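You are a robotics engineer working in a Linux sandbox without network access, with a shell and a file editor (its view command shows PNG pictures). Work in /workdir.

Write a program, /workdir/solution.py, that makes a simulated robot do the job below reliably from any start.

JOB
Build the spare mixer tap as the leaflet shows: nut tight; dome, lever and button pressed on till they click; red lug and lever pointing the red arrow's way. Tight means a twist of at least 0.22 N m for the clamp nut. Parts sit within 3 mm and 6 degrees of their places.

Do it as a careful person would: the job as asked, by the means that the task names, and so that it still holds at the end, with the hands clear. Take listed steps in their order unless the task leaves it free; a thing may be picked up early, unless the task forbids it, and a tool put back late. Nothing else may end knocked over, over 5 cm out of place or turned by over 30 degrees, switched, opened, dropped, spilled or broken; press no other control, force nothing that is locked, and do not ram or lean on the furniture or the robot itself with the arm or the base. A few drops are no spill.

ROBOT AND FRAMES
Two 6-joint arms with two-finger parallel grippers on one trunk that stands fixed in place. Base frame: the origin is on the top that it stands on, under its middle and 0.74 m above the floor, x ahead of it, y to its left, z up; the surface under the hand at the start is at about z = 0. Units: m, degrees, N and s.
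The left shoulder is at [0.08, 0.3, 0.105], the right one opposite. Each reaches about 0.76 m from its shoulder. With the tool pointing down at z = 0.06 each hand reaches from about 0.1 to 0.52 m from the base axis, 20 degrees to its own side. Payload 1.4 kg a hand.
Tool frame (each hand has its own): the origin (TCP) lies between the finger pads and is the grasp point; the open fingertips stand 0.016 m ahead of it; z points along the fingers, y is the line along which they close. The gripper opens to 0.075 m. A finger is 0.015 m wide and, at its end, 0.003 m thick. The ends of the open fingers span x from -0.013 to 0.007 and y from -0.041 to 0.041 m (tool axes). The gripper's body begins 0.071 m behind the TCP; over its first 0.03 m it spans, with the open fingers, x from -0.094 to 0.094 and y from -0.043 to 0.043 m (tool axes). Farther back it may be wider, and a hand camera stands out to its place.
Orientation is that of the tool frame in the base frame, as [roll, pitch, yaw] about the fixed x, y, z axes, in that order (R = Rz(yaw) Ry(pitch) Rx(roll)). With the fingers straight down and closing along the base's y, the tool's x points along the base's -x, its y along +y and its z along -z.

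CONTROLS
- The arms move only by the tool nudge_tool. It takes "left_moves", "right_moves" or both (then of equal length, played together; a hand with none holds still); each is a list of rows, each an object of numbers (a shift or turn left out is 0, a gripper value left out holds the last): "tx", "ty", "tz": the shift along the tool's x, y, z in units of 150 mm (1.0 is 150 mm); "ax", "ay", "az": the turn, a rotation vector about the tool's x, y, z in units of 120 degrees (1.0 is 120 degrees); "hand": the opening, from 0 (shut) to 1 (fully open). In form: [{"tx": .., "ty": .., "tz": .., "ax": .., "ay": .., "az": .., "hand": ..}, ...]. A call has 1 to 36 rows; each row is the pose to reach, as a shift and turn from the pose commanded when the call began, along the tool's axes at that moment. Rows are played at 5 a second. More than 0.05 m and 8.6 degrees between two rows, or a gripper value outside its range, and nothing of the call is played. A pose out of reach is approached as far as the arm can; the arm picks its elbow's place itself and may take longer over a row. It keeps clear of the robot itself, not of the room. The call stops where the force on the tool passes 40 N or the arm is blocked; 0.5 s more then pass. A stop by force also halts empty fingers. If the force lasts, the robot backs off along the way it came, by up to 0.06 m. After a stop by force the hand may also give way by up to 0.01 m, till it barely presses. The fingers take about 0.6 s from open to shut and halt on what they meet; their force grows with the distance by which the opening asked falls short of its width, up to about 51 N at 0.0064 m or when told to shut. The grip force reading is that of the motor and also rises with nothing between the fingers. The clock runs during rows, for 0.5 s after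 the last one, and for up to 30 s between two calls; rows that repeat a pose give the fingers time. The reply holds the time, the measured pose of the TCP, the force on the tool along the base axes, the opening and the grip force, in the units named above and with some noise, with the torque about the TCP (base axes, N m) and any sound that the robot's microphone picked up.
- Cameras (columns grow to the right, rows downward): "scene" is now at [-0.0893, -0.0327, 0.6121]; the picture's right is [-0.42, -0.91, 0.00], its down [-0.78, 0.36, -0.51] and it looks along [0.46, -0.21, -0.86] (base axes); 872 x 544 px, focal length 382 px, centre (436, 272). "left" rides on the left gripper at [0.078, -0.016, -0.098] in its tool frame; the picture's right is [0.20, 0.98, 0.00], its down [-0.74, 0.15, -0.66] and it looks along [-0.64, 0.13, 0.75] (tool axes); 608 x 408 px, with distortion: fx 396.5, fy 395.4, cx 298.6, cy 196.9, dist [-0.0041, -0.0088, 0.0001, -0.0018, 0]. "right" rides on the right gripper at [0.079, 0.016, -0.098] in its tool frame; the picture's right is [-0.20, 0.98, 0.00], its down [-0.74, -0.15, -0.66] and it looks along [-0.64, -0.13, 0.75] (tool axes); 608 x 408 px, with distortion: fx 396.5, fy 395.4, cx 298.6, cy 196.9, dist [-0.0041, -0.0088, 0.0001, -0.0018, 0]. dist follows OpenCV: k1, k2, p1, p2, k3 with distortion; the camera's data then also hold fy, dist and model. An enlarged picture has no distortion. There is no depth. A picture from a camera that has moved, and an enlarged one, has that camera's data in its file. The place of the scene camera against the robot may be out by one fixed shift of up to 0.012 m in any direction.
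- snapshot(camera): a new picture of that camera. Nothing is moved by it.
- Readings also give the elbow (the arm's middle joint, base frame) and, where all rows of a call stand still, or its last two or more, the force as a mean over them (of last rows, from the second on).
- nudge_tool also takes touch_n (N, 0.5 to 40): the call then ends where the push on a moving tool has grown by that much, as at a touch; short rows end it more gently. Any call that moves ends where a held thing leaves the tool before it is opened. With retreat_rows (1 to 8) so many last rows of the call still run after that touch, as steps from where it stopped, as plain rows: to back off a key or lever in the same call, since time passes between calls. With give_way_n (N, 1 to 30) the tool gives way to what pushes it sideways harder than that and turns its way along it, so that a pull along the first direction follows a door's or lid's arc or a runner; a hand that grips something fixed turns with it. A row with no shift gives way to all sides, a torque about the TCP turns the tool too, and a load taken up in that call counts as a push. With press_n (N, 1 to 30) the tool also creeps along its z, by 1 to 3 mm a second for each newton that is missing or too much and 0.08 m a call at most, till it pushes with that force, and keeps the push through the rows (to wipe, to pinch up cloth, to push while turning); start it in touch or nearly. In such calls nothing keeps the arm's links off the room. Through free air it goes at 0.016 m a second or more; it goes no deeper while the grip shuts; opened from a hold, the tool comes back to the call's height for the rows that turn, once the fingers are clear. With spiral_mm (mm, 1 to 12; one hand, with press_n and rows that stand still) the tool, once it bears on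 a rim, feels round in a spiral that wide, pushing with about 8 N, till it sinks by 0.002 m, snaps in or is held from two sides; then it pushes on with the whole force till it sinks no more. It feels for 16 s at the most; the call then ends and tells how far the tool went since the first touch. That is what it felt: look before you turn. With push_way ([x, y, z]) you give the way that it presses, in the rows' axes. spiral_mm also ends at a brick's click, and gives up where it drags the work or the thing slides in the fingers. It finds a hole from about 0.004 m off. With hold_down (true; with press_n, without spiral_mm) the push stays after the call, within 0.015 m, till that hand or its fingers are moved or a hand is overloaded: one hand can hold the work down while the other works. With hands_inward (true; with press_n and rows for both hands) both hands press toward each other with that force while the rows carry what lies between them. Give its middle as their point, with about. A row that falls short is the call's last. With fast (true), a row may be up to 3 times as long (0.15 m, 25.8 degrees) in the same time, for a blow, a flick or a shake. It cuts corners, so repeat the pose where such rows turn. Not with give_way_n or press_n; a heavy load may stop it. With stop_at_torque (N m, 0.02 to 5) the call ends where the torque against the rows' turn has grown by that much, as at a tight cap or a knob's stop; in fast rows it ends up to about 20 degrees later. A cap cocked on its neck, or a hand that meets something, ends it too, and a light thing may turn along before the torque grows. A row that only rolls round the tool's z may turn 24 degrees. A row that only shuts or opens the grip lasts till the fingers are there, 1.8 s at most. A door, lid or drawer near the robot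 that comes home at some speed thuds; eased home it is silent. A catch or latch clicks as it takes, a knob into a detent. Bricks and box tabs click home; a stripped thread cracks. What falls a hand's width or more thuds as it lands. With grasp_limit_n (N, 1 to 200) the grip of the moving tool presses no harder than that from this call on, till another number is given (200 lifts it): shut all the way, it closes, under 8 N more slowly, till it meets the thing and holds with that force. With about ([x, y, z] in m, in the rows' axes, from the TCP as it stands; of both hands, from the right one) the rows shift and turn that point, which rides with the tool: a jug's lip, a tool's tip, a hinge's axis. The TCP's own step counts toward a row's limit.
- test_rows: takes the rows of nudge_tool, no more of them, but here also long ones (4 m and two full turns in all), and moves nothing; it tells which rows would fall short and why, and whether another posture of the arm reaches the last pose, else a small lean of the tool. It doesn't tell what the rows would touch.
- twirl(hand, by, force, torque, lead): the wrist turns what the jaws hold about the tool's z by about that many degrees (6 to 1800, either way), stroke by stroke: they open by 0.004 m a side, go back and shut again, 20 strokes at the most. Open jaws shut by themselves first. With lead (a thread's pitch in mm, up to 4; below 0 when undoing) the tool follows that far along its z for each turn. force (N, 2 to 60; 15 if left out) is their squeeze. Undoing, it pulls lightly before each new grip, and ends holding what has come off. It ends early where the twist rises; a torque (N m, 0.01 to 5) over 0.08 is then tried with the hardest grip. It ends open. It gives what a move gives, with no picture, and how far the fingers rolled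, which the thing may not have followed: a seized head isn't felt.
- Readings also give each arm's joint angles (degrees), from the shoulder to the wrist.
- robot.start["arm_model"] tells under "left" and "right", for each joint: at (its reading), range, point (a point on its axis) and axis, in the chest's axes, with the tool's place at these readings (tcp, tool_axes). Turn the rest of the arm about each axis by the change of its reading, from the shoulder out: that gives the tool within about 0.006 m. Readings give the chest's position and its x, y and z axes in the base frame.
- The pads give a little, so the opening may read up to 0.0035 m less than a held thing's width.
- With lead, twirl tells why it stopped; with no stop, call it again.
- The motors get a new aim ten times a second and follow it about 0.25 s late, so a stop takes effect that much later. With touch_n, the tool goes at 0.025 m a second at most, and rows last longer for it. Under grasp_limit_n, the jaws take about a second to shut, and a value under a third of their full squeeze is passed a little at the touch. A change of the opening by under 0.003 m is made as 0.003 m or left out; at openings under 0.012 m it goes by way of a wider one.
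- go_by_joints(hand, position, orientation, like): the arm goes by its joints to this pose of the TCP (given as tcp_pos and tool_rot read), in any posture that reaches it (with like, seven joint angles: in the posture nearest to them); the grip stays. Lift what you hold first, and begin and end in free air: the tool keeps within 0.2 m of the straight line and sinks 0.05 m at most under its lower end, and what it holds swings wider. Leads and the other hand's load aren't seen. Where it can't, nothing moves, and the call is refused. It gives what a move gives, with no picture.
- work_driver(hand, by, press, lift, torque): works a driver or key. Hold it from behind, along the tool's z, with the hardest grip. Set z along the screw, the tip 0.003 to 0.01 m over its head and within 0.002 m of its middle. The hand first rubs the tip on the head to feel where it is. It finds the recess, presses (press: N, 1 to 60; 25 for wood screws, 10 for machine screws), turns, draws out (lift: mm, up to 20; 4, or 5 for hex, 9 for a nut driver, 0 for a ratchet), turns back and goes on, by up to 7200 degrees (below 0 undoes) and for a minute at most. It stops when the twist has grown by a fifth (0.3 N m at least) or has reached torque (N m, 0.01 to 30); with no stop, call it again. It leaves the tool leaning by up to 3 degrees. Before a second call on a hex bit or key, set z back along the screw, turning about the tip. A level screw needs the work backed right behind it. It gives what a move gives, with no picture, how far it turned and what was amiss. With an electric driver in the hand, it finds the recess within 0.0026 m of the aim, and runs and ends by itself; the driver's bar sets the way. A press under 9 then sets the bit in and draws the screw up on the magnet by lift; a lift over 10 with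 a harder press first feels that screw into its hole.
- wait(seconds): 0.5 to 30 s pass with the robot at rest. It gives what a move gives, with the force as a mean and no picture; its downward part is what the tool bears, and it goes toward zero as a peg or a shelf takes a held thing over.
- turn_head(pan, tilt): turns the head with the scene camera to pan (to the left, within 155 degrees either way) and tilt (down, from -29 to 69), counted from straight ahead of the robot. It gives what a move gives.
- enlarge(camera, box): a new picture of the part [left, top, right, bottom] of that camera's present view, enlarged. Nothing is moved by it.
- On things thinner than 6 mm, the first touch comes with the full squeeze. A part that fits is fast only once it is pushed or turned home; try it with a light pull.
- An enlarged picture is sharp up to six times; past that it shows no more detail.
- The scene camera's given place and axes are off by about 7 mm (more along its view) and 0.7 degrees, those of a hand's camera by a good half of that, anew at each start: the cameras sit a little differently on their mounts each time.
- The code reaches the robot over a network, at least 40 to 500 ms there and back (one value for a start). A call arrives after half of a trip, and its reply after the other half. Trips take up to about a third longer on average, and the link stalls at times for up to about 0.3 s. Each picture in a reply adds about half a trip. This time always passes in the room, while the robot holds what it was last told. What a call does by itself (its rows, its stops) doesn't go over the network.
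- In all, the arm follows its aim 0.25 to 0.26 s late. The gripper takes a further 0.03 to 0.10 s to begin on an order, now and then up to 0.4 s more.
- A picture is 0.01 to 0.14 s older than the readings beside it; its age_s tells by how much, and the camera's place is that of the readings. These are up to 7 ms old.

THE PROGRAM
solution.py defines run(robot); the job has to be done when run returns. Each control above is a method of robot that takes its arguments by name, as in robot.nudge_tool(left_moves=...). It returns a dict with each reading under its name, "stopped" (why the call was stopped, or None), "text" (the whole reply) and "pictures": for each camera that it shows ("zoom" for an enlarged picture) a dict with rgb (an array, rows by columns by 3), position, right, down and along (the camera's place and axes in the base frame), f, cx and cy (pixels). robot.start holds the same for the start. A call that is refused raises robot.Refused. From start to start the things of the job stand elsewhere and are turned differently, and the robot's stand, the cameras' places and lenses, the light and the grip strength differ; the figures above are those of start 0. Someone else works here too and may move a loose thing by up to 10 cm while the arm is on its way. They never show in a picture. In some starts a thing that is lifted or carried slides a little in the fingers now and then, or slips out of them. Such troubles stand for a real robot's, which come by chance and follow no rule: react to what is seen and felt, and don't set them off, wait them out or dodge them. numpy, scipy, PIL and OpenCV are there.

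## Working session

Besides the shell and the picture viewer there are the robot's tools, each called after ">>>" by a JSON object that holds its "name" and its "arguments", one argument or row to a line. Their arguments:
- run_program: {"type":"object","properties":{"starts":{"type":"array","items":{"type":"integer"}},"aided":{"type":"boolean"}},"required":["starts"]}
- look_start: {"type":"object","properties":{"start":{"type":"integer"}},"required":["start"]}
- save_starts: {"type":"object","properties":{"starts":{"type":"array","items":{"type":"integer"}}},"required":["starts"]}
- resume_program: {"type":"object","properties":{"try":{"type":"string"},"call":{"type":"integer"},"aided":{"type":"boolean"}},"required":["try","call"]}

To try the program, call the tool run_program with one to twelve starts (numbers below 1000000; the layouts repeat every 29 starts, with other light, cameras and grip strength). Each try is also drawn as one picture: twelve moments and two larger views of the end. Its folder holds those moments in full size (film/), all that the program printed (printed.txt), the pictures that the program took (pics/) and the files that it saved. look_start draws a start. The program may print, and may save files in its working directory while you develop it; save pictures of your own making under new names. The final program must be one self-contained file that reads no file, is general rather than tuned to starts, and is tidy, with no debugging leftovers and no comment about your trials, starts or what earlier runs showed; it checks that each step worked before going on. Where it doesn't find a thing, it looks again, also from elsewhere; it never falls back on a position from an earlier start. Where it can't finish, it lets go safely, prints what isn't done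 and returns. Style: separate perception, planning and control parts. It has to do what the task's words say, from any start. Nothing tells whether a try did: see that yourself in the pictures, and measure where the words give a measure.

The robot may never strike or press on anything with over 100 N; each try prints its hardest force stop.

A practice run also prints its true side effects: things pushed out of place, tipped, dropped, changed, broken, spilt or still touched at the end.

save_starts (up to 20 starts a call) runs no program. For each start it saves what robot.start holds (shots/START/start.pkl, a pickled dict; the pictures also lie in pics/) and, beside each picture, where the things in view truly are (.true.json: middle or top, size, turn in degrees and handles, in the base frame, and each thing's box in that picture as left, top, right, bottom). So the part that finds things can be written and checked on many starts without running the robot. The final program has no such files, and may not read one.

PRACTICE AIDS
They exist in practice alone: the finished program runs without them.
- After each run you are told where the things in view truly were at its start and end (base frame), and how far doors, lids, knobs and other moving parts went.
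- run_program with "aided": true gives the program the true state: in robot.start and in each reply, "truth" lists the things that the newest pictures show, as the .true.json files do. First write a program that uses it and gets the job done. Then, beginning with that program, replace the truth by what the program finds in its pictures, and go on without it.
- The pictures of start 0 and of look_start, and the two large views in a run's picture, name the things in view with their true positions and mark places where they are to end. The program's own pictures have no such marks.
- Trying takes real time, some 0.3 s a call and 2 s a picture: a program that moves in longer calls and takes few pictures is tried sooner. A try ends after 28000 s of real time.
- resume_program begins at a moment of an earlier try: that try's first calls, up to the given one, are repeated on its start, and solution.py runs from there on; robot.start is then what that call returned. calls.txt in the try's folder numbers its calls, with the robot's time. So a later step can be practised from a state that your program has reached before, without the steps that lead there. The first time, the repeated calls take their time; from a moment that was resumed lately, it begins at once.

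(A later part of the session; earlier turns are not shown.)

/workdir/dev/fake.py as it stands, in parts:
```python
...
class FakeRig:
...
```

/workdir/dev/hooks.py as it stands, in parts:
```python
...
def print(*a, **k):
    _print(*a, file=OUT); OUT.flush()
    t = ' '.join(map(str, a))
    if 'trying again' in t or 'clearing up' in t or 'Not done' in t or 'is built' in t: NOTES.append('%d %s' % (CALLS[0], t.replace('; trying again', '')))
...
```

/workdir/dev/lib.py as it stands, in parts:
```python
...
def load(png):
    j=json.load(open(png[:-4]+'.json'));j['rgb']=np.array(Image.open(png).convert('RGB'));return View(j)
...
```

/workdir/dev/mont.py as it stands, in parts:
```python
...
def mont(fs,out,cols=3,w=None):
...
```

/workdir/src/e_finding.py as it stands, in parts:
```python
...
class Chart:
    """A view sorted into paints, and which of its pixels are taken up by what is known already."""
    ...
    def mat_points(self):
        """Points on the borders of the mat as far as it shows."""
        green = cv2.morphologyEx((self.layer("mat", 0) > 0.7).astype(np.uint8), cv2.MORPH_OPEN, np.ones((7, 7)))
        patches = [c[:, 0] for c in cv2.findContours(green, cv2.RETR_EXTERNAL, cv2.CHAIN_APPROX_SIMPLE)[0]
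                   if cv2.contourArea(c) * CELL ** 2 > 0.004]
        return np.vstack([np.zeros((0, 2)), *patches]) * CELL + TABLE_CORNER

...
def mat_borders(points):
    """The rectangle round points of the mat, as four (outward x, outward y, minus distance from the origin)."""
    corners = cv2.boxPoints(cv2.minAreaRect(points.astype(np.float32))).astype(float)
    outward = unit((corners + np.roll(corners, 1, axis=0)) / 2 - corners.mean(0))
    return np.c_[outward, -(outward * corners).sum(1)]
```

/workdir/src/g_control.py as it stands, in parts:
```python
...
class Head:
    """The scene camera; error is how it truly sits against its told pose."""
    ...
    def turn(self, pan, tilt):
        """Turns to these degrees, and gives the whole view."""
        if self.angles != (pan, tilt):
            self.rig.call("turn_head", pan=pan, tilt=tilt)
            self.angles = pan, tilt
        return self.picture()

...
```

```bash
cd /workdir; cat dev/hooks.py dev/exp7.py dev/fake.py dev/det1.py build.py dev/ed.py
```

```text
# ---------------- development hooks ----------------
import pickle, base64, zlib, traceback, time
np.set_printoptions(precision=2, suppress=True, linewidth=200)
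LOG = []; CALLS = [0]; NOTES = []
OUT = open('out.txt', 'w'); _print = print
def print(*a, **k):
    _print(*a, file=OUT); OUT.flush()
    t = ' '.join(map(str, a))
    if 'trying again' in t or 'clearing up' in t or 'Not done' in t or 'is built' in t: NOTES.append('%d %s' % (CALLS[0], t.replace('; trying again', '')))
SHAPES = {s.name: s for s in (BOARD, GASKET, PLATE, SPOUT, RING, CARTRIDGE, NUT, DOME, LEVER, BUTTON, STAND, LEAFLET, REST)}
U6 = np.r_[[1e3] * 3, [1 / DEG] * 3]
_call = Rig.call
def _logged(self, name, **a):
    r = _call(self, name, **a); CALLS[0] += 1
    e = {k: v for k, v in r.items() if k != 'pictures'}
    LOG.append(dict(n=CALLS[0], name=name, args=a, r=e))
    for c, p in r.get('pictures', {}).items():
        q = dict(p); q['rgb'] = cv2.imencode('.webp', p['rgb'], [cv2.IMWRITE_WEBP_QUALITY, 101])[1]; LOG[-1]['pic'] = q
    x = [l for l in r['text'].split('\n') if l and not l.startswith(('left_', 'right_', 'chest', 'head', 'time', 'right joints', 'left joints', 'truth'))]
    if r['stopped'] or (x and name not in ('snapshot', 'enlarge')): print('  [%d %.1f] %s %s' % (CALLS[0], r['time_s'], r['stopped'], ' | '.join(x)[:300]))
    return r
Rig.call = _logged
_pic = Hand.picture
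def _picture(self, around=None):
    v = _pic(self, around); v.n = CALLS[0]
    LOG[-1].update(C=v.T, side=self.side, mount=self.arm.mount, q=self.q(), opening=self.opening(), world=world_of(WORKER[0]))
    return v
Hand.picture = _picture
WORKER = [None]
def world_of(w):
    return dict(things=[(t.shape.name, t.T, t.fitted) for t in w.room.things],
                loads={s: (w.room.things.index(h.load), h.held) for s, h in w.hands.items() if h.load in w.room.things})
def draw_fit(tag, *fits):
    view = fits[0].scene(fits[0].x)[0][0]; im = view.rgb.copy()
    for f in fits:
        for t, hits in zip(getattr(f, 'traces', []), getattr(f, 'hits', [])):
            for p, h in zip(t.uv, hits):
                cv2.circle(im, (int(p[0] * 8), int(p[1] * 8)), 9, (0, 255, 255) if h else (255, 0, 255), -1, cv2.LINE_AA, 3)
    cv2.putText(im, '%d %s %s' % (CALLS[0], tag, ' '.join('%.2f' % f.support for f in fits)), (4, 18), 0, .6, (255, 255, 0), 2)
    cv2.imwrite('fit_%03d_%s.jpg' % (CALLS[0], tag), im[:, :, ::-1])
def wrap_fn(name, after):
    f = globals()[name]
    def g(*a, **k):
        r = f(*a, **k); after(r, *a, **k); return r
    globals()[name] = g
def wrap_method(cls, name, after=None, before=None):
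    f = getattr(cls, name)
    def g(*a, **k):
        if before: before(*a, **k)
        r = f(*a, **k)
        if after: after(r, *a, **k)
        return r
    setattr(cls, name, g)
def now(): return '[%d %.0fs]' % (CALLS[0], WORKER[0].rig.readings['time_s'])
wrap_fn('sight_board', lambda r, *a: (print(now(), 'board', '%.2f' % r[1].support, r[1].count, r[1].x * U6), draw_fit('board', r[1])))
wrap_fn('locate', lambda r, *a: (print(now(), 'locate', '%.2f' % r[1].support, r[1].count, r[1].x * U6), draw_fit('loc', r[1])))
wrap_fn('find_mount', lambda r, told, views: print(now(), 'mount', offset(told, r) * U6))
def save_state(w, tag):
    st = dict(calls=CALLS[0], world=world_of(w), walls=w.room.walls, mat=w.room.mat, head={k: v for k, v in w.head.__dict__.items() if k != 'rig'},
              lenses={k: dict(v.__dict__, rgb=None, _slopes=None) for k, v in w.rig.lenses.items()},
              hands={s: ({k: v for k, v in h.__dict__.items() if k not in ('rig', 'arm', 'load')}, h.arm.__dict__) for s, h in w.hands.items()})
    pickle.dump(st, open('state_%03d_%s.pkl' % (CALLS[0], tag.replace(' ', '_')), 'wb'))
def load_state(w, blob):
    st = pickle.loads(zlib.decompress(base64.b64decode(blob))); CALLS[0] = st['calls']
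    w.room.things = [Thing(SHAPES[n], T, f) for n, T, f in st['world']['things']]
    w.room.walls, w.room.mat, w.room.board = st['walls'], st['mat'], w.room.all(BOARD, True)[0]
    for k, d in st['lenses'].items():
        w.rig.lenses[k] = object.__new__(View); w.rig.lenses[k].__dict__.update(d)
    if 'head' in st: w.head.__dict__.update(st['head'])
    else: w.head.told = w.rig.lenses['scene'].told; w.head.error = inv(w.head.told) @ st['eye']
    for s, (h, a) in st['hands'].items():
        w.hands[s].__dict__.update(h); w.hands[s].__dict__.setdefault('doubt', 0); w.hands[s].arm.__dict__.update(a)
    for s, (i, h) in st['world']['loads'].items(): w.hands[s].load, w.hands[s].held = w.room.things[i], h
TRUE_SHAPES = {'mixer tap body': BOARD, 'deck gasket': GASKET, 'deck plate': PLATE, 'swivel spout': SPOUT, 'bearing ring': RING, 'tap cartridge': CARTRIDGE, 'clamp nut': NUT, 'dome cover': DOME, 'steel lever': LEVER, 'lever button': BUTTON, 'spout stand': STAND, 'leaflet': LEAFLET, 'plate rest': REST}
def truths(r):
    t = r.get('truth', []); return t['things'] if isinstance(t, dict) else t
def thing_of(t):
    sh = TRUE_SHAPES[t['name']]; yaw = t['yaw'] * DEG
    R = turn_z(yaw if sh in (STAND, REST) else yaw + 90 * DEG if sh is LEAFLET else yaw - 90 * DEG)
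    mid = sh.middle
    if sh is SPOUT:
        mid = np.array([.0855, 0, .063]); R = R @ (turn_y(t['tilt'] * DEG) if t['tilt'] < 60 else turn_x(90 * DEG))
    T = pose(t['centre']) @ R @ pose(-mid)
    if sh is not SPOUT and t['tilt'] < 3: T[2, 3] = t['foot_top_z'][0]
    return Thing(sh, T)
def show_truth(w, name=None):
    r = w.rig.call('snapshot', camera='scene')
    for t in truths(r):
        if t['name'] in TRUE_SHAPES and (name is None or TRUE_SHAPES[t['name']].name == name): print('   truth', t['name'], t['centre'], t['yaw'], t['tilt'], t['foot_top_z'], {k: v for k, v in t.items() if k not in ('name', 'centre', 'yaw', 'tilt', 'foot_top_z', 'box', 'size')})
def state(h, tag=''):
    print('  ', now(), tag, 'miss', offset(h.arm.tool(h.goal), h.tool()) * U6, 'F', h.reading('force'), 'M', h.reading('moment'), 'op %.1f' % (h.opening() * 1e3), h.reading('gripper_force'))
JOB=[None]
def dev_main(robot, body):
    if STATE:
        dummy = dict(rgb=np.zeros((4, 4, 3), np.uint8), f=1, cx=1, cy=1, right=(1, 0, 0), down=(0, 1, 0), along=(0, 0, 1), position=(0, 0, 0))
        robot.start['pictures'] = {k: dummy for k in ('left', 'right', 'scene')}
    job = JOB[0] = Job(robot); w = WORKER[0] = job.worker
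    if STATE:
        load_state(w, STATE); job.done = sum(t.fitted for t in w.room.things) - 1
    try: body(job)
    except Exception: traceback.print_exc(file=OUT); NOTES.append('EXC ' + traceback.format_exc()[-300:])
    pickle.dump(LOG, open('log.pkl', 'wb'))
    OUT.close()
    _print('done', job.done, ' | '.join(NOTES)[-900:])

_watch = Head.picture
def _watched(self, around=None):
    v = _watch(self, around); v.n = CALLS[0]; w = WORKER[0]
    LOG[-1].update(C=v.T, side='scene', world=world_of(w), tools={s: (h.tool(), h.opening()) for s, h in w.hands.items()}, qs={s: h.q() for s, h in w.hands.items()})
    return v
Head.picture = _watched
wrap_fn('locate_held',lambda r,*a:(print(now(),'held %.2f'%r[1].support,r[1].count,r[1].x*U6),draw_fit('held',r[1])))
wrap_fn('locate_fit',lambda r,v,b,*a:print(now(),'tap',offset(b@shift(z=.13),r[0]@shift(z=.13))*U6,r[1] is not None))
wrap_method(Hand,'settle',lambda r,h,*a,**k:state(h,'settled'))
wrap_method(Hand,'fingers',lambda r,h,*a,**k:state(h,'fingers'))
def wrap_static(name,after):
    f=getattr(Worker,name)
    def g(*a,**k):
        r=f(*a,**k);after(r,*a,**k);return r
    setattr(Worker,name,staticmethod(g))
wrap_static('lower',lambda r,h,T,*a,**k:state(h,'lower to %.1f lag %.1f'%(T[2,3]*1e3,r*1e3)))
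wrap_static('bear_down',lambda r,h,T,*a,**k:state(h,'bear %s at %.1f lag %.1f'%(np.array(a),T[2,3]*1e3,r*1e3)))
wrap_static('feel_round',lambda r,h,T,*a,**k:(state(h,'feel %s off %s'%(r,offset(T,h.part())*U6)),NOTES.append('%d feel %s %s'%(CALLS[0],h.load.shape.name[:4],r))))
wrap_method(Hand,'through',lambda r,h,*a,**k:state(h,'travel'))
wrap_static('draw_tight',lambda r,h,*a,**k:state(h,'draw_tight %s'%r))
_follow=Hand.follow
def _followed(self,path,push=0.0,*a,**k):
    _follow(self,path,push,*a,**k)
    if np.linalg.norm((push+np.zeros(6))[:3])>5 or 'stop_at_torque' in k: state(self,'push %.0f'%np.linalg.norm(push[:3]))
Hand.follow=_followed

wrap_fn('locate_on_tap',lambda r,v,b,tap,sh,*a:(print(now(),'ontap',sh.name,'%.2f'%r[1].support,r[1].count,untwist(r[0])*U6),draw_fit('ontap',r[1])))
wrap_fn('plan_carry',lambda r,room,th,*a:print('==',now(),th.shape.name,th.T[:3,3]*1e3,r.side,'%.1f'%r.cost,r.grasp,None if r.spot is None else r.spot[:3,3]*1e3))
wrap_fn('best_spout_yaw',lambda r,*a:print('== spout yaw',r/DEG))
def _tr(w,name):
    if 'truth' in w.rig.readings:
        for t in truths(w.rig.readings):
            if t['name'] in TRUE_SHAPES and TRUE_SHAPES[t['name']].name==name: print('   truth', t['name'], t['centre'], t['yaw'], t['tilt'], t['foot_top_z'])
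wrap_method(Surveyor,'inspect',lambda r,s,th,step:_tr(s.worker,th.shape.name))
wrap_method(Job,'mount',before=lambda j,step:save_state(j.worker,step.shape.name))
wrap_method(Worker,'tighten',before=lambda w,*a:save_state(w,'tighten'))
wrap_method(Worker,'swivel',before=lambda w,sp,st,yaw:print('== swivel',now(),yaw_of(inv(w.room.board.T)@sp.T)/DEG,'to',yaw/DEG))
wrap_method(Worker,'press_on_top',before=lambda w,*a:print('== press on top',now()))
def whole(job):
    try:
        if not STATE: job.prepare()
        job.build(); print('The tap is built.')
    except Trouble as trouble: job.give_up(trouble)

def _seated_look(home,w,h,step,home0):
    keep=h.held.copy();b=w.look_at_fit(h,step.home+.02,.003)
    ray=unit(home[:3,3]-h.camera()[:3,3])
    print('   BIAS',step.shape.name,'felt',offset(home0,h.tool()@keep)*U6,'seen',None if b is None else offset(b@shift(z=step.home),h.part())[:3]*1e3,'ray',ray)
    h.held=keep
wrap_method(Worker,'slide_on',_seated_look)

def mosaic(head,n):
    W,H=872,544
    for j in range(n):
        for i in range(n):
            head.rig.robot.enlarge(camera='scene',box=[round(i*W/n),round(j*H/n),round((i+1)*W/n),round((j+1)*H/n)]);CALLS[0]+=1
def stub_survey(self,steps):
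    w,room=self.worker,self.room;found=[];first=room.board is None
    for angles,n in (((-60,55),3),((50,55),3),(AHEAD,5)):
        self.head.turn(*angles)
        for t in truths(w.rig.readings):
            if t['name'] in TRUE_SHAPES and abs(t['centre'][1])<.8 and not any(o['centre']==t['centre'] for o in found):found.append(t)
        if first and COLLECT: mosaic(self.head,n)
    new=[thing_of(t) for t in found]
    if first:
        room.things=new;room.board=room.all(BOARD)[0];room.board.fitted=True
        room.mat=np.array([(1,0,-.68),(0,1,-.65),(0,-1,-.7),(-1,0,-.1)])
        for rough in (True,False):
            v=self.head.picture(apply(room.board.T,BOARD.skin));seen,fit=sight_board(v,room.board,[],rough)
            self.head.error=inv(v.told)@room.board.T@inv(seen)
        return
    b=[t for t in new if t.shape is BOARD][0]
    if norm(b.T[:3,3]-room.board.T[:3,3])>.003:print('BOARD MOVED; trying again',b.T[:3,3]);room.move_board(b.T)
    loose=[t for t in room.things if not t.fitted and all(t is not h.load for h in w.hands.values())]
    for t in new:
        if t.shape is BOARD or norm(t.middle()[:2]-room.board.T[:2,3])<.012 or t.T[2,3]>.05:continue
        c=[o for o in loose if o.shape is t.shape]
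        if c:
            o=min(c,key=lambda o:norm(o.T[:3,3]-t.T[:3,3]));loose.remove(o)
            if norm(o.T[:3,3]-t.T[:3,3])>.008:print('   moved',o.shape.name,o.T[:3,3]*1e3,t.T[:3,3]*1e3,[(x['tilt'],x['foot_top_z']) for x in found if TRUE_SHAPES[x['name']] is t.shape])
            o.T=t.T
Surveyor.survey=stub_survey
COLLECT=True
def run(robot): dev_main(robot,whole)
from lib import *
class FakeRig:
    def __init__(self,s):
        self.d=pickle.load(open(f'/workdir/dev/set/{s}.pkl','rb'));self.s=s;self.big={};self.at=(-10,57);self.count=0
        self.truth=[thing_of(t) for t in self.d['truth']];e=self.d['views'][self.at];self.lenses={'scene':View(dict(e['j'],rgb=e['whole']))}
    def call(self,name,**a):
        if name=='turn_head':
            self.at=min(self.d['views'],key=lambda k:abs(k[0]-a['pan'])*(1 if k[0]==-10 else .3 if abs(a['pan']+10)>5 else 9));return
        e=self.d['views'][self.at];j=e['j'];self.count+=1
        if name=='snapshot':return dict(pictures=dict(scene=dict(j,rgb=e['whole'])))
        if self.at not in self.big:self.big[self.at]=cv2.imread(f'/workdir/dev/set/{self.s}_{self.at[0]}.jpg')[:,:,::-1]
        l,t,r,b=a['box'];n=e['n'];k=872/(r-l);c=self.big[self.at][t*n:b*n,l*n:r*n]
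        im=cv2.resize(c,(872,round((b-t)*k)),interpolation=cv2.INTER_AREA if k<n else cv2.INTER_CUBIC)
        return dict(pictures=dict(zoom=dict(j,rgb=im,f=j['f']*k,fy=j['f']*im.shape[0]/(b-t),cx=(j['cx']-l)*k,cy=(j['cy']-t)*im.shape[0]/(b-t))))
    picture=Rig.picture
def true_head(s):
    rig=FakeRig(s);h=Head(rig);board=[t for t in rig.truth if t.shape is BOARD][0]
    for rough in (True,False):
        v=h.picture(apply(board.T,BOARD.skin));seen,fit=sight_board(v,board,[],rough);h.error=inv(v.told)@board.T@inv(seen)
    return rig,h
from fake import *
def robot_outlines(room,qs):
    return ROBOT_SOLIDS+[x for side in qs for x in room.arm_solids(side,qs[side])]
ims=[];weak=[]
for s in map(int,sys.argv[1:]):
    t0=time.time();rig=FakeRig(s);h=Head(rig);room=Room();room.arms={k:ArmModel(k,np.eye(4)) for k in ARM_BASES}
    v=h.picture();ch=Chart(v);ch.hide_robot(robot_outlines(room,PARKED));out=[];mat=mat_borders(ch.mat_points());cands=[];ch.hide_beyond(mat)
    for pat in [BOARD_PATTERN]+PATTERNS:
        n=0
        for k,(poses,sc) in enumerate(ch.search(pat)):
            z=h.picture(np.vstack([apply(T,pat.shape.skin)+w*.015 for T in poses for w in CORNERS]))
            T,fit=identify(z,pat,poses,[(t.shape.mesh,inv(z.T)@t.T) for t in room.things],[t.solids()[0] for t in room.all(STAND)] if pat.shape is SPOUT else [x for t in room.all(REST) for x in t.solids()])
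            cands.append((pat.shape.name[-6:],T,fit.support>.5))
            ok=fit.support>.4
            if fit.support<.66 and sc>.85:im=draw(z,[(pat.shape.mesh,fit.scene(fit.x)[0][2])]);cv2.putText(im,'%d %s %.2f'%(s,pat.shape.name,fit.support),(5,30),0,1,(255,255,0),2);weak.append(im)
            if pat.shape is BOARD and ok:
                room.board=Thing(BOARD,T);seen,f2=sight_board(z,room.board,[],False);h.error=inv(z.told)@T@inv(seen);v.T=h.camera()
                G=[t for t in rig.truth if t.shape is BOARD][0].T@inv(T);ch=Chart(v);ch.hide_robot(robot_outlines(room,PARKED));ch.hide_beyond(mat_borders(ch.mat_points()))
            tr=min([t for t in rig.truth if t.shape is pat.shape],key=lambda t:norm(t.middle()-apply(G@T,pat.shape.middle)))
            d=(apply(G@T,pat.shape.middle)-tr.middle())*1e3;dy=wrap(yaw_of(G@T)-yaw_of(tr.T))/DEG
            if pat.round:dy=0
            if pat.shape in(PLATE,GASKET,REST):dy=(dy+90)%180-90
            out.append('%s%s %d/%d%s'%('' if ok else 'X',pat.shape.name.split()[-1][:3],sc*100,fit.support*100,(' !!%s %.0f'%(d.round(0),dy)) if ok and(norm(d)>5 or abs(dy)>5) else ''))
            if ok:
                room.things.append(Thing(pat.shape,T));n+=1
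                if pat.shape not in(STAND,REST):ch.hide(pat.shape.mesh,T)
            if n==pat.count or k>1:break
        if n<pat.count:out.append('MISSING '+pat.shape.name)
    print(s,'%.1fs'%(time.time()-t0),'; '.join(out))
    im=draw(v,[(t.shape.mesh,inv(v.T)@t.T) for t in room.things]);im[ch.hidden>0]//=2;ims.append(im)
    for n,T,ok in cands:
        if not ok:cv2.putText(im,'x'+n,tuple(v.project(T[:3,3]).astype(int).tolist()),0,.5,(255,255,0),1)
mont(ims,'/tmp/m.png',3,660);weak and mont(weak,'/tmp/w.png',4,480)
#!/usr/bin/env python
"""build.py [exp file] [state.pkl]  -> solution.py"""
import sys,glob,base64,zlib
s=''.join(open(f).read() for f in sorted(glob.glob('/workdir/src/[a-y]_*.py')))
if len(sys.argv)>1:
    st=repr(base64.b64encode(zlib.compress(open(sys.argv[2],'rb').read()))) if len(sys.argv)>2 else 'None'
    s+=open('/workdir/dev/hooks.py').read()+open('/workdir/dev/common.py').read()+'STATE='+st+'\n'+open(sys.argv[1]).read()
compile(s,'solution.py','exec');open('/workdir/solution.py','w').write(s);print(len(s.split('\n')),'lines')
def sub(f,a,b):
    f='/workdir/'+f;s=open(f).read();assert s.count(a)==1,(f,a,s.count(a));open(f,'w').write(s.replace(a,b))
def between(f,a,b,new):
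    f='/workdir/'+f;s=open(f).read();assert s.count(a)==1,(f,a,s.count(a));i=s.index(a);j=s.index(b,i+1) if b else len(s);open(f,'w').write(s[:i]+new+s[j:])
```

```bash
cd /workdir; cat dev/lib.py dev/why.py dev/plan1.py dev/selfc.py dev/selfc2.py dev/mont.py; ls runs runs/017_start0 | head -80; ls dev/set
```

```text
import glob,json,pickle,sys,time,os
for _f in sorted(glob.glob('/workdir/src/[a-y]_*.py')):
    exec(compile(open(_f).read(),_f,'exec'))
from PIL import Image
from mont import mont
np.set_printoptions(precision=4,suppress=True,linewidth=170)
def load(png):
    j=json.load(open(png[:-4]+'.json'));j['rgb']=np.array(Image.open(png).convert('RGB'));return View(j)
def draw(view,things,scale=1,blockers=(),crop=False,img=None):
    im=cv2.resize(view.rgb,None,fx=scale,fy=scale,interpolation=cv2.INTER_CUBIC) if img is None else img
    allp=[]
    for m,T in things:
        t=Trace(view,m,T,[(a,b) for a,b in things if a is not m]+list(blockers))
        if not len(t.uv):continue
        o,s=view.edges_across(t.uv,t.normals,2);hit=((abs(o)<1.2)&(s>.2)).any(1)
        for p,h in zip(t.uv,hit):
            q=(p+.5)*scale-.5;allp.append(q)
            cv2.circle(im,(int(round(q[0]*8)),int(round(q[1]*8))),8,(0,255,255) if h else (255,0,255),-1,cv2.LINE_AA,3)
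    if crop and allp:
        a=np.maximum(np.min(allp,0)-25,0).astype(int);b=(np.max(allp,0)+25).astype(int);im=im[a[1]:b[1],a[0]:b[0]]
    return np.ascontiguousarray(im)
def bundle(items,build,p0,ps,widths=(4,3,2,1.4,1,.7,.7),pose_s=[.01]*3+[.05]*3,verbose=True,count=500):
    """items: list of dict(view,T,blockers); fits the shape parameters and every pose"""
    p=np.array(p0,float);p0=p.copy();ps=np.array(ps,float);n=len(p)
    for w in widths:
        D=[];cache={}
        for it in items:
            key=it.get('op');bb=build if key is None else build(key)
            if key not in cache:
                m=bb(p);cache[key]=m,[bb(p+np.eye(n)[i]*1e-2) if ps[i]>0 else m for i in range(n)]
            m,ms=cache[key]
            v,T=it['view'],it['T'];t=Trace(v,m,T,it.get('blockers',()),count)
            if len(t.uv)<10: D.append(None);continue
            P=t.points(m)
            Jp=np.stack([((v.pixels(apply(moved(T,s),P))-t.uv)*t.normals).sum(1)/1e-5 for s in np.eye(6)*1e-5],1)
            Js=np.stack([((v.pixels(apply(T,t.points(mm)))-t.uv)*t.normals).sum(1)/1e-2 for mm in ms],1)
            o,s=v.edges_across(t.uv,t.normals,int(3*w+2));D.append([Jp,Js,o,s,np.zeros(6)])
        dp=np.zeros(n);Pp=np.diag(np.maximum(ps,1e-6)**-2.)
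        for k in range(6):
            sig=max(.6,w*(1-.08*k));H=Pp.copy();g=-Pp@(p+dp-p0);keep=[]
            for d,it in zip(D,items):
                if d is None:keep.append(None);continue
                Jp,Js,o,s,dx=d;miss=o-(Jp@dx+Js@dp)[:,None];od=s*np.exp(-.5*(miss/sig)**2);tr=od/(od.sum(1,keepdims=True)+.12)
                W=tr.sum(1)/sig**2/4;r=(tr*miss).sum(1)/sig**2/4
                PP=np.diag(np.array(it.get('s',pose_s))**-2.)
                A=np.linalg.inv(Jp.T@(Jp*W[:,None])+PP);Bm=Jp.T@(Js*W[:,None]);gp=Jp.T@r-PP@dx
                H+=Js.T@(Js*W[:,None])-Bm.T@A@Bm;g+=Js.T@r-Bm.T@A@gp;keep.append((A,Bm,gp))
                it['support']=float(((abs(miss)<1.2)&(s>.2)).any(1).mean())
            st=np.linalg.solve(H,g);dp+=st
            for d,kp in zip(D,keep):
                if d is not None:d[4]+=kp[0]@(kp[2]-kp[1]@st)
        p+=dp
        for d,it in zip(D,items):
            if d is not None:it['T']=moved(it['T'],d[4])
    if verbose:print('p',p.round(2),'\n sd',np.sqrt(np.diag(np.linalg.inv(H))).round(2),'\n support',np.round([it.get('support',0) for it in items],2))
    return p
def tool_of(r,side): return pose(r[side+'_tcp_pos'],Rotation.from_euler('xyz',r[side+'_tool_rot'],degrees=True).as_matrix())
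def things(r):
    t=r['truth'];return t['things'] if isinstance(t,dict) else t
def rectify(view,T,x0,x1,y0,y1,px=4,grid=10,gain=1):
    """picture warped onto the plane z=0 of pose T (camera frame), mm ranges; x right, y up"""
    xs=np.arange(x0,x1,1/px);ys=np.arange(y1,y0,-1/px);X,Y=np.meshgrid(xs,ys)
    uv=view.pixels(apply(T,np.stack([X,Y,0*X],-1)*MM)).astype(np.float32)
    im=cv2.remap(view.rgb,uv,None,cv2.INTER_CUBIC)
    if gain!=1: im=(255*(im/255.)**(1/gain)).astype(np.uint8)
    o=im.copy()
    for g in range(int(np.ceil(x0/grid))*grid,int(x1),grid):
        cv2.line(o,(int((g-x0)*px),0),(int((g-x0)*px),im.shape[0]),(255,0,0) if g==0 else (0,255,255),1)
    for g in range(int(np.ceil(y0/grid))*grid,int(y1),grid):
        cv2.line(o,(0,int((y1-g)*px)),(im.shape[1],int((y1-g)*px)),(255,0,0) if g==0 else (0,255,255),1)
    im=cv2.addWeighted(im,.7,o,.3,0)
    for g in range(int(np.ceil(x0/grid/2))*grid*2,int(x1),grid*2): cv2.putText(im,str(g),(int((g-x0)*px)+1,12),0,.4,(255,255,0),1)
    for g in range(int(np.ceil(y0/grid/2))*grid*2,int(y1),grid*2): cv2.putText(im,str(g),(1,int((y1-g)*px)-1),0,.4,(255,255,0),1)
    return im
TRUE_SHAPES={'mixer tap body':BOARD,'deck gasket':GASKET,'deck plate':PLATE,'swivel spout':SPOUT,'bearing ring':RING,'tap cartridge':CARTRIDGE,'clamp nut':NUT,'dome cover':DOME,'steel lever':LEVER,'lever button':BUTTON,'spout stand':STAND,'leaflet':LEAFLET,'plate rest':REST}
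def thing_of(t):
    sh=TRUE_SHAPES[t['name']];yaw=t['yaw']*DEG
    if sh in(STAND,): R=turn_z(yaw)
    elif sh is REST: R=turn_z(yaw)
    elif sh is LEAFLET: R=turn_z(yaw+90*DEG)
    else: R=turn_z(yaw-90*DEG)
    mid=sh.middle
    if sh is SPOUT:
        mid=np.array([.0855,0,.063]);R=R@(turn_y(t['tilt']*DEG) if t['tilt']<60 else turn_x(90*DEG))
    T=pose(t['centre'])@R@pose(-mid)
    if sh is not SPOUT and t['tilt']<3: T[2,3]=t['foot_top_z'][0]
    return Thing(sh,T)
def layout(st):
    out=[]
    for c in('scene','left','right'):
        for t in json.load(open(f'/workdir/shots/{st}/pics/000_{c}.true.json'))['things']:
            if t['name'] in TRUE_SHAPES and abs(t['centre'][1])<.8 and not any(o['name']==t['name'] and o['centre']==t['centre'] for o in out): out.append(t)
    return [thing_of(t) for t in out]
U6=np.r_[[1e3]*3,[1/DEG]*3]
SHAPES={s.name:s for s in TRUE_SHAPES.values()}
def log(run):
    L=pickle.load(open(sorted(glob.glob(f'/workdir/runs/{run}*'))[0]+'/log.pkl','rb'));return L
def view_of(e):
    p=dict(e['pic']);p['rgb']=cv2.imdecode(p['rgb'],1);v=View(p)
    if 'C' in e:v.T=e['C']
    return v
def track(L,side,start):
    """per nudge: commanded joints of all rows, measured joints after"""
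    aim=tool_of(start,side);out=[];B=inv(ARM_BASES[side])
    for e in L:
        rows=e['args'].get(side+'_moves')
        if e['name']!='nudge_tool' or not rows:continue
        P=[aim@twist(np.array([r[k] for k in ROW_KEYS])*ROW_UNITS) for r in rows]
        m=tool_of(e['r'],side);out.append((e['n'],inverse(B@np.array([aim]+P),True),inverse(B@m,True),e))
        aim=m if e['r']['stopped'] else P[-1]
    return out
def scatter(sets,out,cols=3,size=420):
    ims=[]
    for title,x,y,xr,yr in sets:
        im=np.full((size*2//3,size,3),255,np.uint8);H,W=im.shape[:2]
        fx=lambda v:int((v-xr[0])/(xr[1]-xr[0])*W);fy=lambda v:int(H-(v-yr[0])/(yr[1]-yr[0])*H)
        for g in np.linspace(*xr,9):cv2.line(im,(fx(g),0),(fx(g),H),(225,225,225));cv2.putText(im,'%.2g'%g,(fx(g),H-3),0,.35,(0,0,0))
        for g in np.linspace(*yr,9):cv2.line(im,(0,fy(g)),(W,fy(g)),(225,225,225));cv2.putText(im,'%.2g'%g,(2,fy(g)),0,.35,(0,0,0))
        for a,b in zip(x,y):cv2.circle(im,(fx(np.clip(a,*xr)),fy(np.clip(b,*yr))),2,(200,0,0),-1)
        cv2.putText(im,title,(40,15),0,.5,(0,0,200));ims.append(im)
    mont(ims,out,cols,size)
def jr(r,side):
    a=np.array(r[side+'_joint angles']);s=-1 if side=='left' else 1
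    return np.array([s*a[0],a[1],a[3]-90,a[4],s*(90-a[5]),s*a[6]])*DEG
def items_from(run,name,ns,mesh,reach=.012,tilt=.006,yaw=.03):
    L=log(run);out=[]
    for n in ns:
        e=L[[x['n'] for x in L].index(n)];v=view_of(e);W=e['world'];fing=(fingers_at(e['opening']),inv(e['mount']))
        ld=W['loads'].get(e['side'])
        if ld and W['things'][ld[0]][0]==name:T=e['C']@inv(e['mount'])@ld[1];tl=.08
        else:T=min([t[1] for t in W['things'] if t[0]==name],key=lambda T:norm(T[:3,3]-apply(e['C']@inv(e['mount']),[0,0,.05])));tl=tilt
        T,f=locate(v,mesh,T,[reach/2]*3+[tl,tl,yaw],[fing],reach)
        out.append(dict(view=v,T=inv(v.T)@T,blockers=[fing],T0=T,n=n,e=e))
    return out
def room_of(path):
    st=pickle.load(open(glob.glob('/workdir/runs/'+path)[0],'rb'));room=Room()
    room.things=[Thing(SHAPES[n],T,f) for n,T,f in st['world']['things']];room.walls,room.mat,room.board=st['walls'],st['mat'],room.all(BOARD,True)[0]
    for s,(h,a) in st['hands'].items():
        room.arms[s]=object.__new__(ArmModel);room.arms[s].__dict__.update(a)
    return room,st
def start_of(n): return pickle.load(open(f'/workdir/shots/{n}/start.pkl','rb'))
from lib import *
steps=leaflet_steps()
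def why(run,n,stepi,statepat):
    L=log(run);e=[e for e in L if e['n']<=n and 'world' in e and e['world']['loads']][-1]
    room,st=room_of(f'{run}/{statepat}');W=e['world'];room.things=[Thing(SHAPES[a],T,f) for a,T,f in W['things']];room.board=room.all(BOARD,True)[0]
    (side,(i,held)),=W['loads'].items();th=room.things[i];sp=room.space(side,[th]);step=steps[stepi]
    op=[x for x in L if x['n']<e['n'] and side+'_opening' in x['r']][-1]['r'][side+'_opening']
    if e['name']!='snapshot' and e['side']==side:
        v=view_of(e);b,h=locate_fit(v,room.board.T,room.tap_mesh(),step.entry,step.shape,v.T@inv(e['mount']),held,op,.005)
        if h is not None: held=h
    print(run,e['n'],side,[t.shape.name[:5] for t in room.things][-3:],'held',untwist(held)[:3]*1e3, fitting_costs(sp,step,room.board.T,inv(held)[None],np.array([op]),1*DEG).min())
    tg=step.targets(room.board.T);at=tg@inv(held);rise=step.entry+HOVER-step.home
    low=raised(at,.003*(step.shape is GASKET))
    res=[]
    for T,o in((low,opened(op)),(raised(at,rise),op),(low@shift(z=-BACK_OFF),opened(op))):
        q=sp.arm.joints(T);g=sp.gaps(q,o);res.append(np.c_[sp.arm.margin(q)/DEG,np.nan_to_num(g.min(1))*1e3,g.argmin(1)])
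    R=np.hstack(res);k=np.argsort(-R[:,[0,3,6]].min(1))[:2];print(R[k].round(1))
why('017_start1',96,0,'state_085*');why('017_start10',101,0,'state_086*');why('017_start2',505,9,'state_085*');why('017_start5',469,9,'state_085*');why('017_start7',260,3,'state_085*')
from lib import *
def make_room(st):
    room=Room();room.things=layout(st);room.board=room.all(BOARD)[0];room.board.fitted=True
    for s in PARKED: room.arms[s]=ArmModel(s,np.eye(4))
    room.mat=np.array([(1,0,-.68),(0,1,-.65),(0,-1,-.7),(-1,0,-.1)])
    if st==4:
        sp=room.all(SPOUT)[0];sp.T=pose((.432,-.342,.021))@turn_z(-120*DEG)@turn_x(-90*DEG)@pose((-.0855,0,-.063))
    return room
def hl(T):
    z=T[:3,2];y=T[:3,1];return round(math.degrees(math.atan2(-y[0],y[1]))),round(math.degrees(math.asin(-T[2,0])))
if __name__=='__main__':
  t0=time.time();steps=leaflet_steps();print([len(s.grasps.T) for s in steps],time.time()-t0)
  for st in map(int,sys.argv[1:]):
    room=make_room(st);board=room.board.T;out=[];t0=time.time()
    for i,step in enumerate(steps):
        c=room.all(step.shape)
        if not c: out.append('-');room.things.append(Thing(step.shape,board@shift(z=step.home),True));continue
        th=c[0];txt=''
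        for leg in range(3):
            p=plan_carry(room,th,step,dict(left=0,right=0))
            if not np.isfinite(p.cost): txt+='NONE';break
            txt+='%s%d/%.1f'%(p.side[0].upper(),hl(th.T@step.grasps.T[p.grasp])[1],p.cost)
            if p.spot is None:break
            th.T=p.spot;txt+='>'
        th.T=board@shift(z=step.home);th.fitted=True
        if step.shape is SPOUT and np.isfinite(p.cost):
            c=fitting_costs(room.space(p.side,[th]),step,board,step.grasps.T[[p.grasp]],step.grasps.width[[p.grasp]])[0]
            th.T=th.T@turn_z(step.yaws[c.argmin()]);y=best_spout_yaw(room,th,steps[i+1:]);txt+='[%d'%round(wrap(step.yaws[c.argmin()])/DEG)
            for k in range(4):
                if abs(wrap(yaw_of(inv(board)@th.T)-y))<.02:break
                arc=next(swivel_arcs(room,th,y),None)
                if arc is None:txt+=' NOARC';break
                m,g,n,side=max(plan_swivel(room.space(s,[th]),arc,step.grasps.T,step.grasps.width,step.grasps.cost/3)+(s,) for s in room.arms)
                if not np.isfinite(m):txt+=' NOSW';break
                th.T=arc[n-1];txt+=' %s%d'%(side[0],round(yaw_of(inv(board)@th.T)/DEG))
            txt+=']'
        if step.shape is NUT:txt+='(%s)'%','.join('%d'%round(plan_stroke(room.space(s,[th]),th.T,step.grasps)[1]/DEG) for s in room.arms)
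        out.append(step.shape.name[:4]+':'+txt)
    print(st,' '.join(out),'%.0fs'%(time.time()-t0),flush=True)
from lib import *
import re
good=[];bad=[]
for d in sorted(glob.glob('/workdir/runs/017_*')):
    st=int(d.split('start')[1]);L=pickle.load(open(d+'/log.pkl','rb'));S=start_of(st)
    for side in ARM_BASES:
        aim=tool_of(S,side);B=inv(ARM_BASES[side]);o=other_side(side)
        for e in L:
            if e['name']!='nudge_tool':continue
            rows=e['args'].get(side+'_moves');fail='out of reach' in e['r']['text']
            m=tool_of(e['r'],side);qo=inverse(inv(ARM_BASES[o])@tool_of(e['r'],o),True)
            if rows:
                P=np.array([aim@twist(np.array([r[k] for k in ROW_KEYS])*ROW_UNITS) for r in rows]);q=inverse(B@P,True);aim=P[-1];op=e['r'][side+'_opening']
                if fail:
                    k=int(re.search(r'\(row (\d+)',e['r']['text']).group(1))-1
                    bad.append((st,e['n'],side,q[k],op,qo,re.search(r'\(row \d+: ([^;]+)',e['r']['text']).group(1)[-22:],inverse(B@m,True),k==len(q)-1,len(q)))
                    q=q[:k]
                good+= [(st,e['n'],side,x,op,qo) for x in q]
            if fail or e['r']['stopped']:aim=m
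pickle.dump((good,bad),open('/tmp/selfc.pkl','wb'));print(len(good),len(bad))
for st,n,side,q,op,qo,why,qm,last,nq in bad:
    arm=ArmModel(side,np.eye(4));c,r=arm.balls(q,op)
    col=distance(placed([disc(46,-105,50)],arm.base),c[:len(HAND_BALLS)],r[:len(HAND_BALLS)]);pl=distance(placed([block(-38,38,-102,102,-105,-98)],arm.base),c,r);pole=distance(ROBOT_SOLIDS,c,r)
    print(st,n,side,why,(q/DEG).round(0),'col %.0f #%d plate %.0f #%d pole %.0f #%d'%(col.min()*1e3,col.argmin(),pl.min()*1e3,pl.argmin(),pole.min()*1e3,pole.argmin()),last,nq,(arm.tool(q)[:3,3]*1e3).round(0))
print(len(HAND_BALLS))
from lib import *
good,bad=pickle.load(open('/tmp/selfc.pkl','rb'))
for side in ARM_BASES:
    G=[g for g in good if g[2]==side];q=np.array([g[3] for g in G]);op=np.array([g[4] for g in G]);arm=ArmModel(side,np.eye(4))
    c,r=arm.balls(q,op);H=len(HAND_BALLS)
    for name,g in(('col',distance(placed([disc(46,-105,50)],arm.base),c[:,:H],r[:H])),('pole',distance(ROBOT_SOLIDS,c,r))):
        seen=set();o=np.argsort(g.min(1))
        for k in o:
            if G[k][:2] in seen:continue
            seen.add(G[k][:2]);print(side,name,G[k][:2],'%.0f #%d'%(g[k].min()*1e3,g[k].argmin()),(q[k]/DEG).round(0),'%.0f'%(op[k]*1e3),(c[k,g[k].argmin()]*1e3).round(0))
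            if len(seen)>9 or g[k].min()>.035:break
for b in bad:
    if 'other' in b[6]:
        c,r=ArmModel(b[2],np.eye(4)).balls(b[3],b[4]);room=Room();room.arms={s:ArmModel(s,np.eye(4)) for s in ARM_BASES};g=distance(room.arm_solids(other_side(b[2]),b[5]),c,r);print(g.min(),g.argmin(),c[g.argmin()])
import sys,glob
from PIL import Image, ImageDraw
def mont(fs,out,cols=3,w=None):
    ims=[Image.open(f).convert('RGB') if isinstance(f,str) else Image.fromarray(f) for f in fs]
    w=w or ims[0].width; h=int(ims[0].height*w/ims[0].width)
    M=Image.new('RGB',(w*cols,h*((len(ims)+cols-1)//cols)))
    for i,im in enumerate(ims):
        s=min(w/im.width,h/im.height)
        im=im.resize((int(im.width*s),int(im.height*s)),Image.LANCZOS)
        if isinstance(fs[i],str): ImageDraw.Draw(im).text((3,3),'/'.join(fs[i].split('/')[-3:]),fill=(255,255,0))
        M.paste(im,((i%cols)*w,(i//cols)*h))
    M.save(out)
if __name__=='__main__':
    mont(sys.argv[4:],sys.argv[1],int(sys.argv[2]),int(sys.argv[3]))
runs:
003_start8
004_start8
005_start11
005_start19
005_start8
006_start8
007_start8
008_start24
008_start27
009_start24
010_start15
010_start24
010_start28
010_start3
011_start24
011_start27
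011_start28
012_start28
013_start28
014_start28
015_start28
016_start28
017_start0
017_start1
017_start10
017_start11
017_start2
017_start3
017_start4
017_start5
017_start6
017_start7
017_start8
017_start9

runs/017_start0:
calls.txt
film
film.png
fit_052_board.jpg
fit_053_board.jpg
fit_060_board.jpg
fit_062_board.jpg
fit_064_board.jpg
fit_066_board.jpg
fit_068_board.jpg
fit_076_board.jpg
fit_078_board.jpg
fit_080_board.jpg
fit_082_board.jpg
fit_084_board.jpg
fit_087_loc.jpg
fit_095_held.jpg
fit_097_held.jpg
fit_103_held.jpg
fit_108_ontap.jpg
fit_111_loc.jpg
fit_121_held.jpg
fit_125_held.jpg
fit_134_held.jpg
fit_139_ontap.jpg
fit_141_loc.jpg
fit_150_held.jpg
fit_154_held.jpg
fit_184_held.jpg
fit_188_held.jpg
fit_192_held.jpg
fit_198_held.jpg
fit_203_ontap.jpg
fit_205_loc.jpg
fit_223_loc.jpg
fit_233_loc.jpg
fit_243_loc.jpg
fit_253_loc.jpg
fit_263_loc.jpg
fit_273_loc.jpg
fit_283_loc.jpg
log.pkl
out.txt
0.pkl
0_-10.jpg
0_-60.jpg
0_50.jpg
1.pkl
10.pkl
10_-10.jpg
10_-60.jpg
10_50.jpg
11.pkl
11_-10.jpg
11_-60.jpg
11_50.jpg
1_-10.jpg
1_-60.jpg
1_50.jpg
2.pkl
2_-10.jpg
2_-60.jpg
2_50.jpg
3.pkl
3_-10.jpg
3_-60.jpg
3_50.jpg
4.pkl
4_-10.jpg
4_-60.jpg
4_50.jpg
5.pkl
5_-10.jpg
5_-60.jpg
5_50.jpg
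6.pkl
6_-10.jpg
6_-60.jpg
6_50.jpg
7.pkl
7_-10.jpg
7_-60.jpg
7_50.jpg
8.pkl
8_-10.jpg
8_-60.jpg
8_50.jpg
9.pkl
9_-10.jpg
9_-60.jpg
9_50.jpg
```

```bash
cd /workdir/dev; cat > wall1.py <<'E'
from fake import *
ims=[]
for s in range(12):
    rig=FakeRig(s);h=Head(rig);pts=[]
    for a in ((-10,57),(-60,55),(50,55)):
        v=h.turn(*a);ch=Chart(v);pts.append(ch.mat_points())
        if a[0]==50:keep=v
    one=mat_borders(pts[0]);mat=mat_borders(np.vstack(pts))
    f=lambda m:' '.join('%4.0f:%.3f'%(math.degrees(math.atan2(b[1],b[0])),-b[2]) for b in sorted(m,key=lambda b:math.atan2(b[1]+.3*b[0],b[0]-.3*b[1])))
    print(s,f(one),'|',f(mat))
    ims.append(keep.rgb)
mont(ims,'/tmp/m.png',4,400)
E
python wall1.py
```

```text
0  180:0.075  -90:0.799    0:0.732   90:0.449 | -179:0.084  -89:0.819    1:0.737   91:0.443
1 -179:0.088  -89:0.426    1:0.717   91:0.764 | -179:0.089  -89:0.422    1:0.740   91:0.826
2  180:0.075  -90:0.427    0:0.744   90:0.725 |  180:0.081  -90:0.427    0:0.753   90:0.848
3  179:0.074  -91:0.502   -1:0.718   89:0.725 |  180:0.081  -90:0.505    0:0.732   90:0.725
4  179:0.077  -91:0.476   -1:0.749   89:0.807 |  179:0.078  -91:0.476   -1:0.750   89:0.810
5  180:0.088  -90:0.419   -0:0.731   90:0.856 |  180:0.087  -90:0.421    0:0.735   90:0.851
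6 -180:0.070  -90:0.823    0:0.736   90:0.432 | -180:0.077  -90:0.831    0:0.736   90:0.442
7  179:0.083  -91:0.509   -1:0.729   89:0.742 |  180:0.087  -90:0.514    0:0.741   90:0.737
8  180:0.126  -90:0.631    0:0.684   90:0.623 |  180:0.128  -90:0.628   -0:0.687   90:0.639
9  179:0.060  -91:0.796   -1:0.728   89:0.427 |  179:0.073  -91:0.815   -1:0.729   89:0.438
10  180:0.090  -90:0.511    0:0.723   90:0.752 |  180:0.090  -90:0.511    0:0.735   90:0.752
11  180:0.075  -90:0.622    0:0.738   90:0.644 |  180:0.078  -90:0.621   -0:0.740   90:0.646
```

View /tmp/m.png

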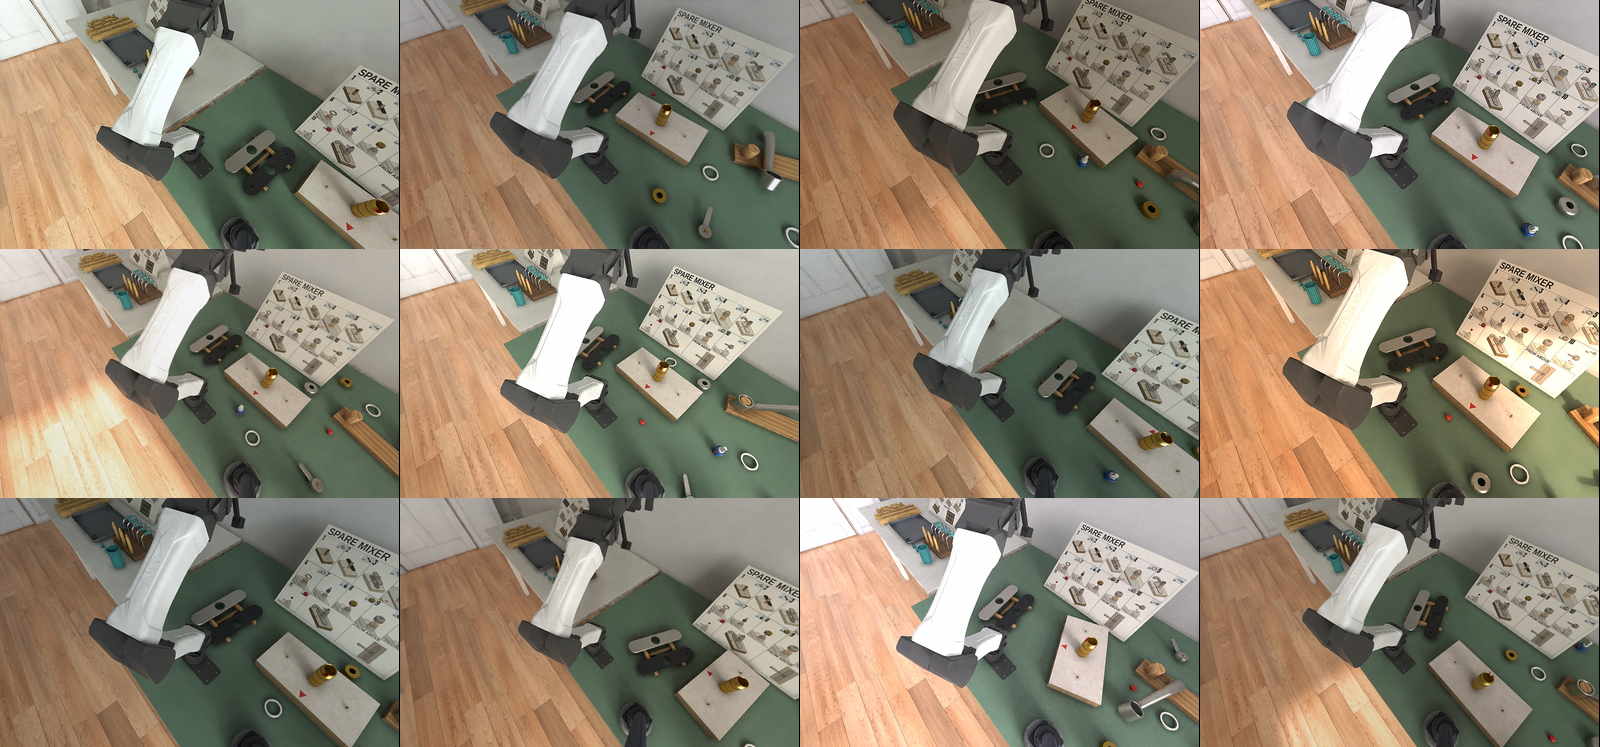

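```bash
cd /workdir/dev; cat > t.py <<'E'
from lib import *
ims=[]
for s in range(12,29):
    v=load(f'/workdir/shots/{s}/pics/000_scene.png');im=v.rgb.copy();cv2.putText(im,str(s),(5,40),0,1.5,(255,255,0),3);ims.append(im)
    ch=Chart(v);m=mat_borders(ch.mat_points());print(s,' '.join('%4.0f:%.3f'%(math.degrees(math.atan2(b[1],b[0])),-b[2]) for b in sorted(m,key=lambda b:math.atan2(b[1]+.3*b[0],b[0]-.3*b[1]))))
mont(ims,'/tmp/m.png',5,340)
E
python t.py
```

```text
12  179:0.128  -91:0.663   -1:0.659   89:0.564
13  180:0.075  -90:0.409    0:0.723   90:0.836
14  179:0.084  -91:0.410   -1:0.732   89:0.877
15 -179:0.177  -89:0.624    1:0.725   91:0.616
16 -135:0.272  -45:0.567   45:0.960  135:0.228
17  180:0.057  -90:0.604    0:0.726   90:0.620
18 -179:0.064  -89:0.425    1:0.743   91:0.817
19 -180:0.090  -90:0.610    0:0.726   90:0.653
20  179:0.076  -91:0.605   -1:0.724   89:0.633
21  179:0.086  -91:0.613   -1:0.718   89:0.641
22 -180:0.074  -90:0.613    0:0.752   90:0.663
23  180:0.072  -90:0.514    0:0.738   90:0.734
24 -179:0.080  -89:0.512    1:0.708   91:0.718
25  180:0.084  -90:0.823    0:0.717   90:0.428
26  179:0.126  -91:0.553   -1:0.687   89:0.729
27  179:0.086  -91:0.418   -1:0.726   89:0.845
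28 -180:0.080  -90:0.503    0:0.709   90:0.730
```

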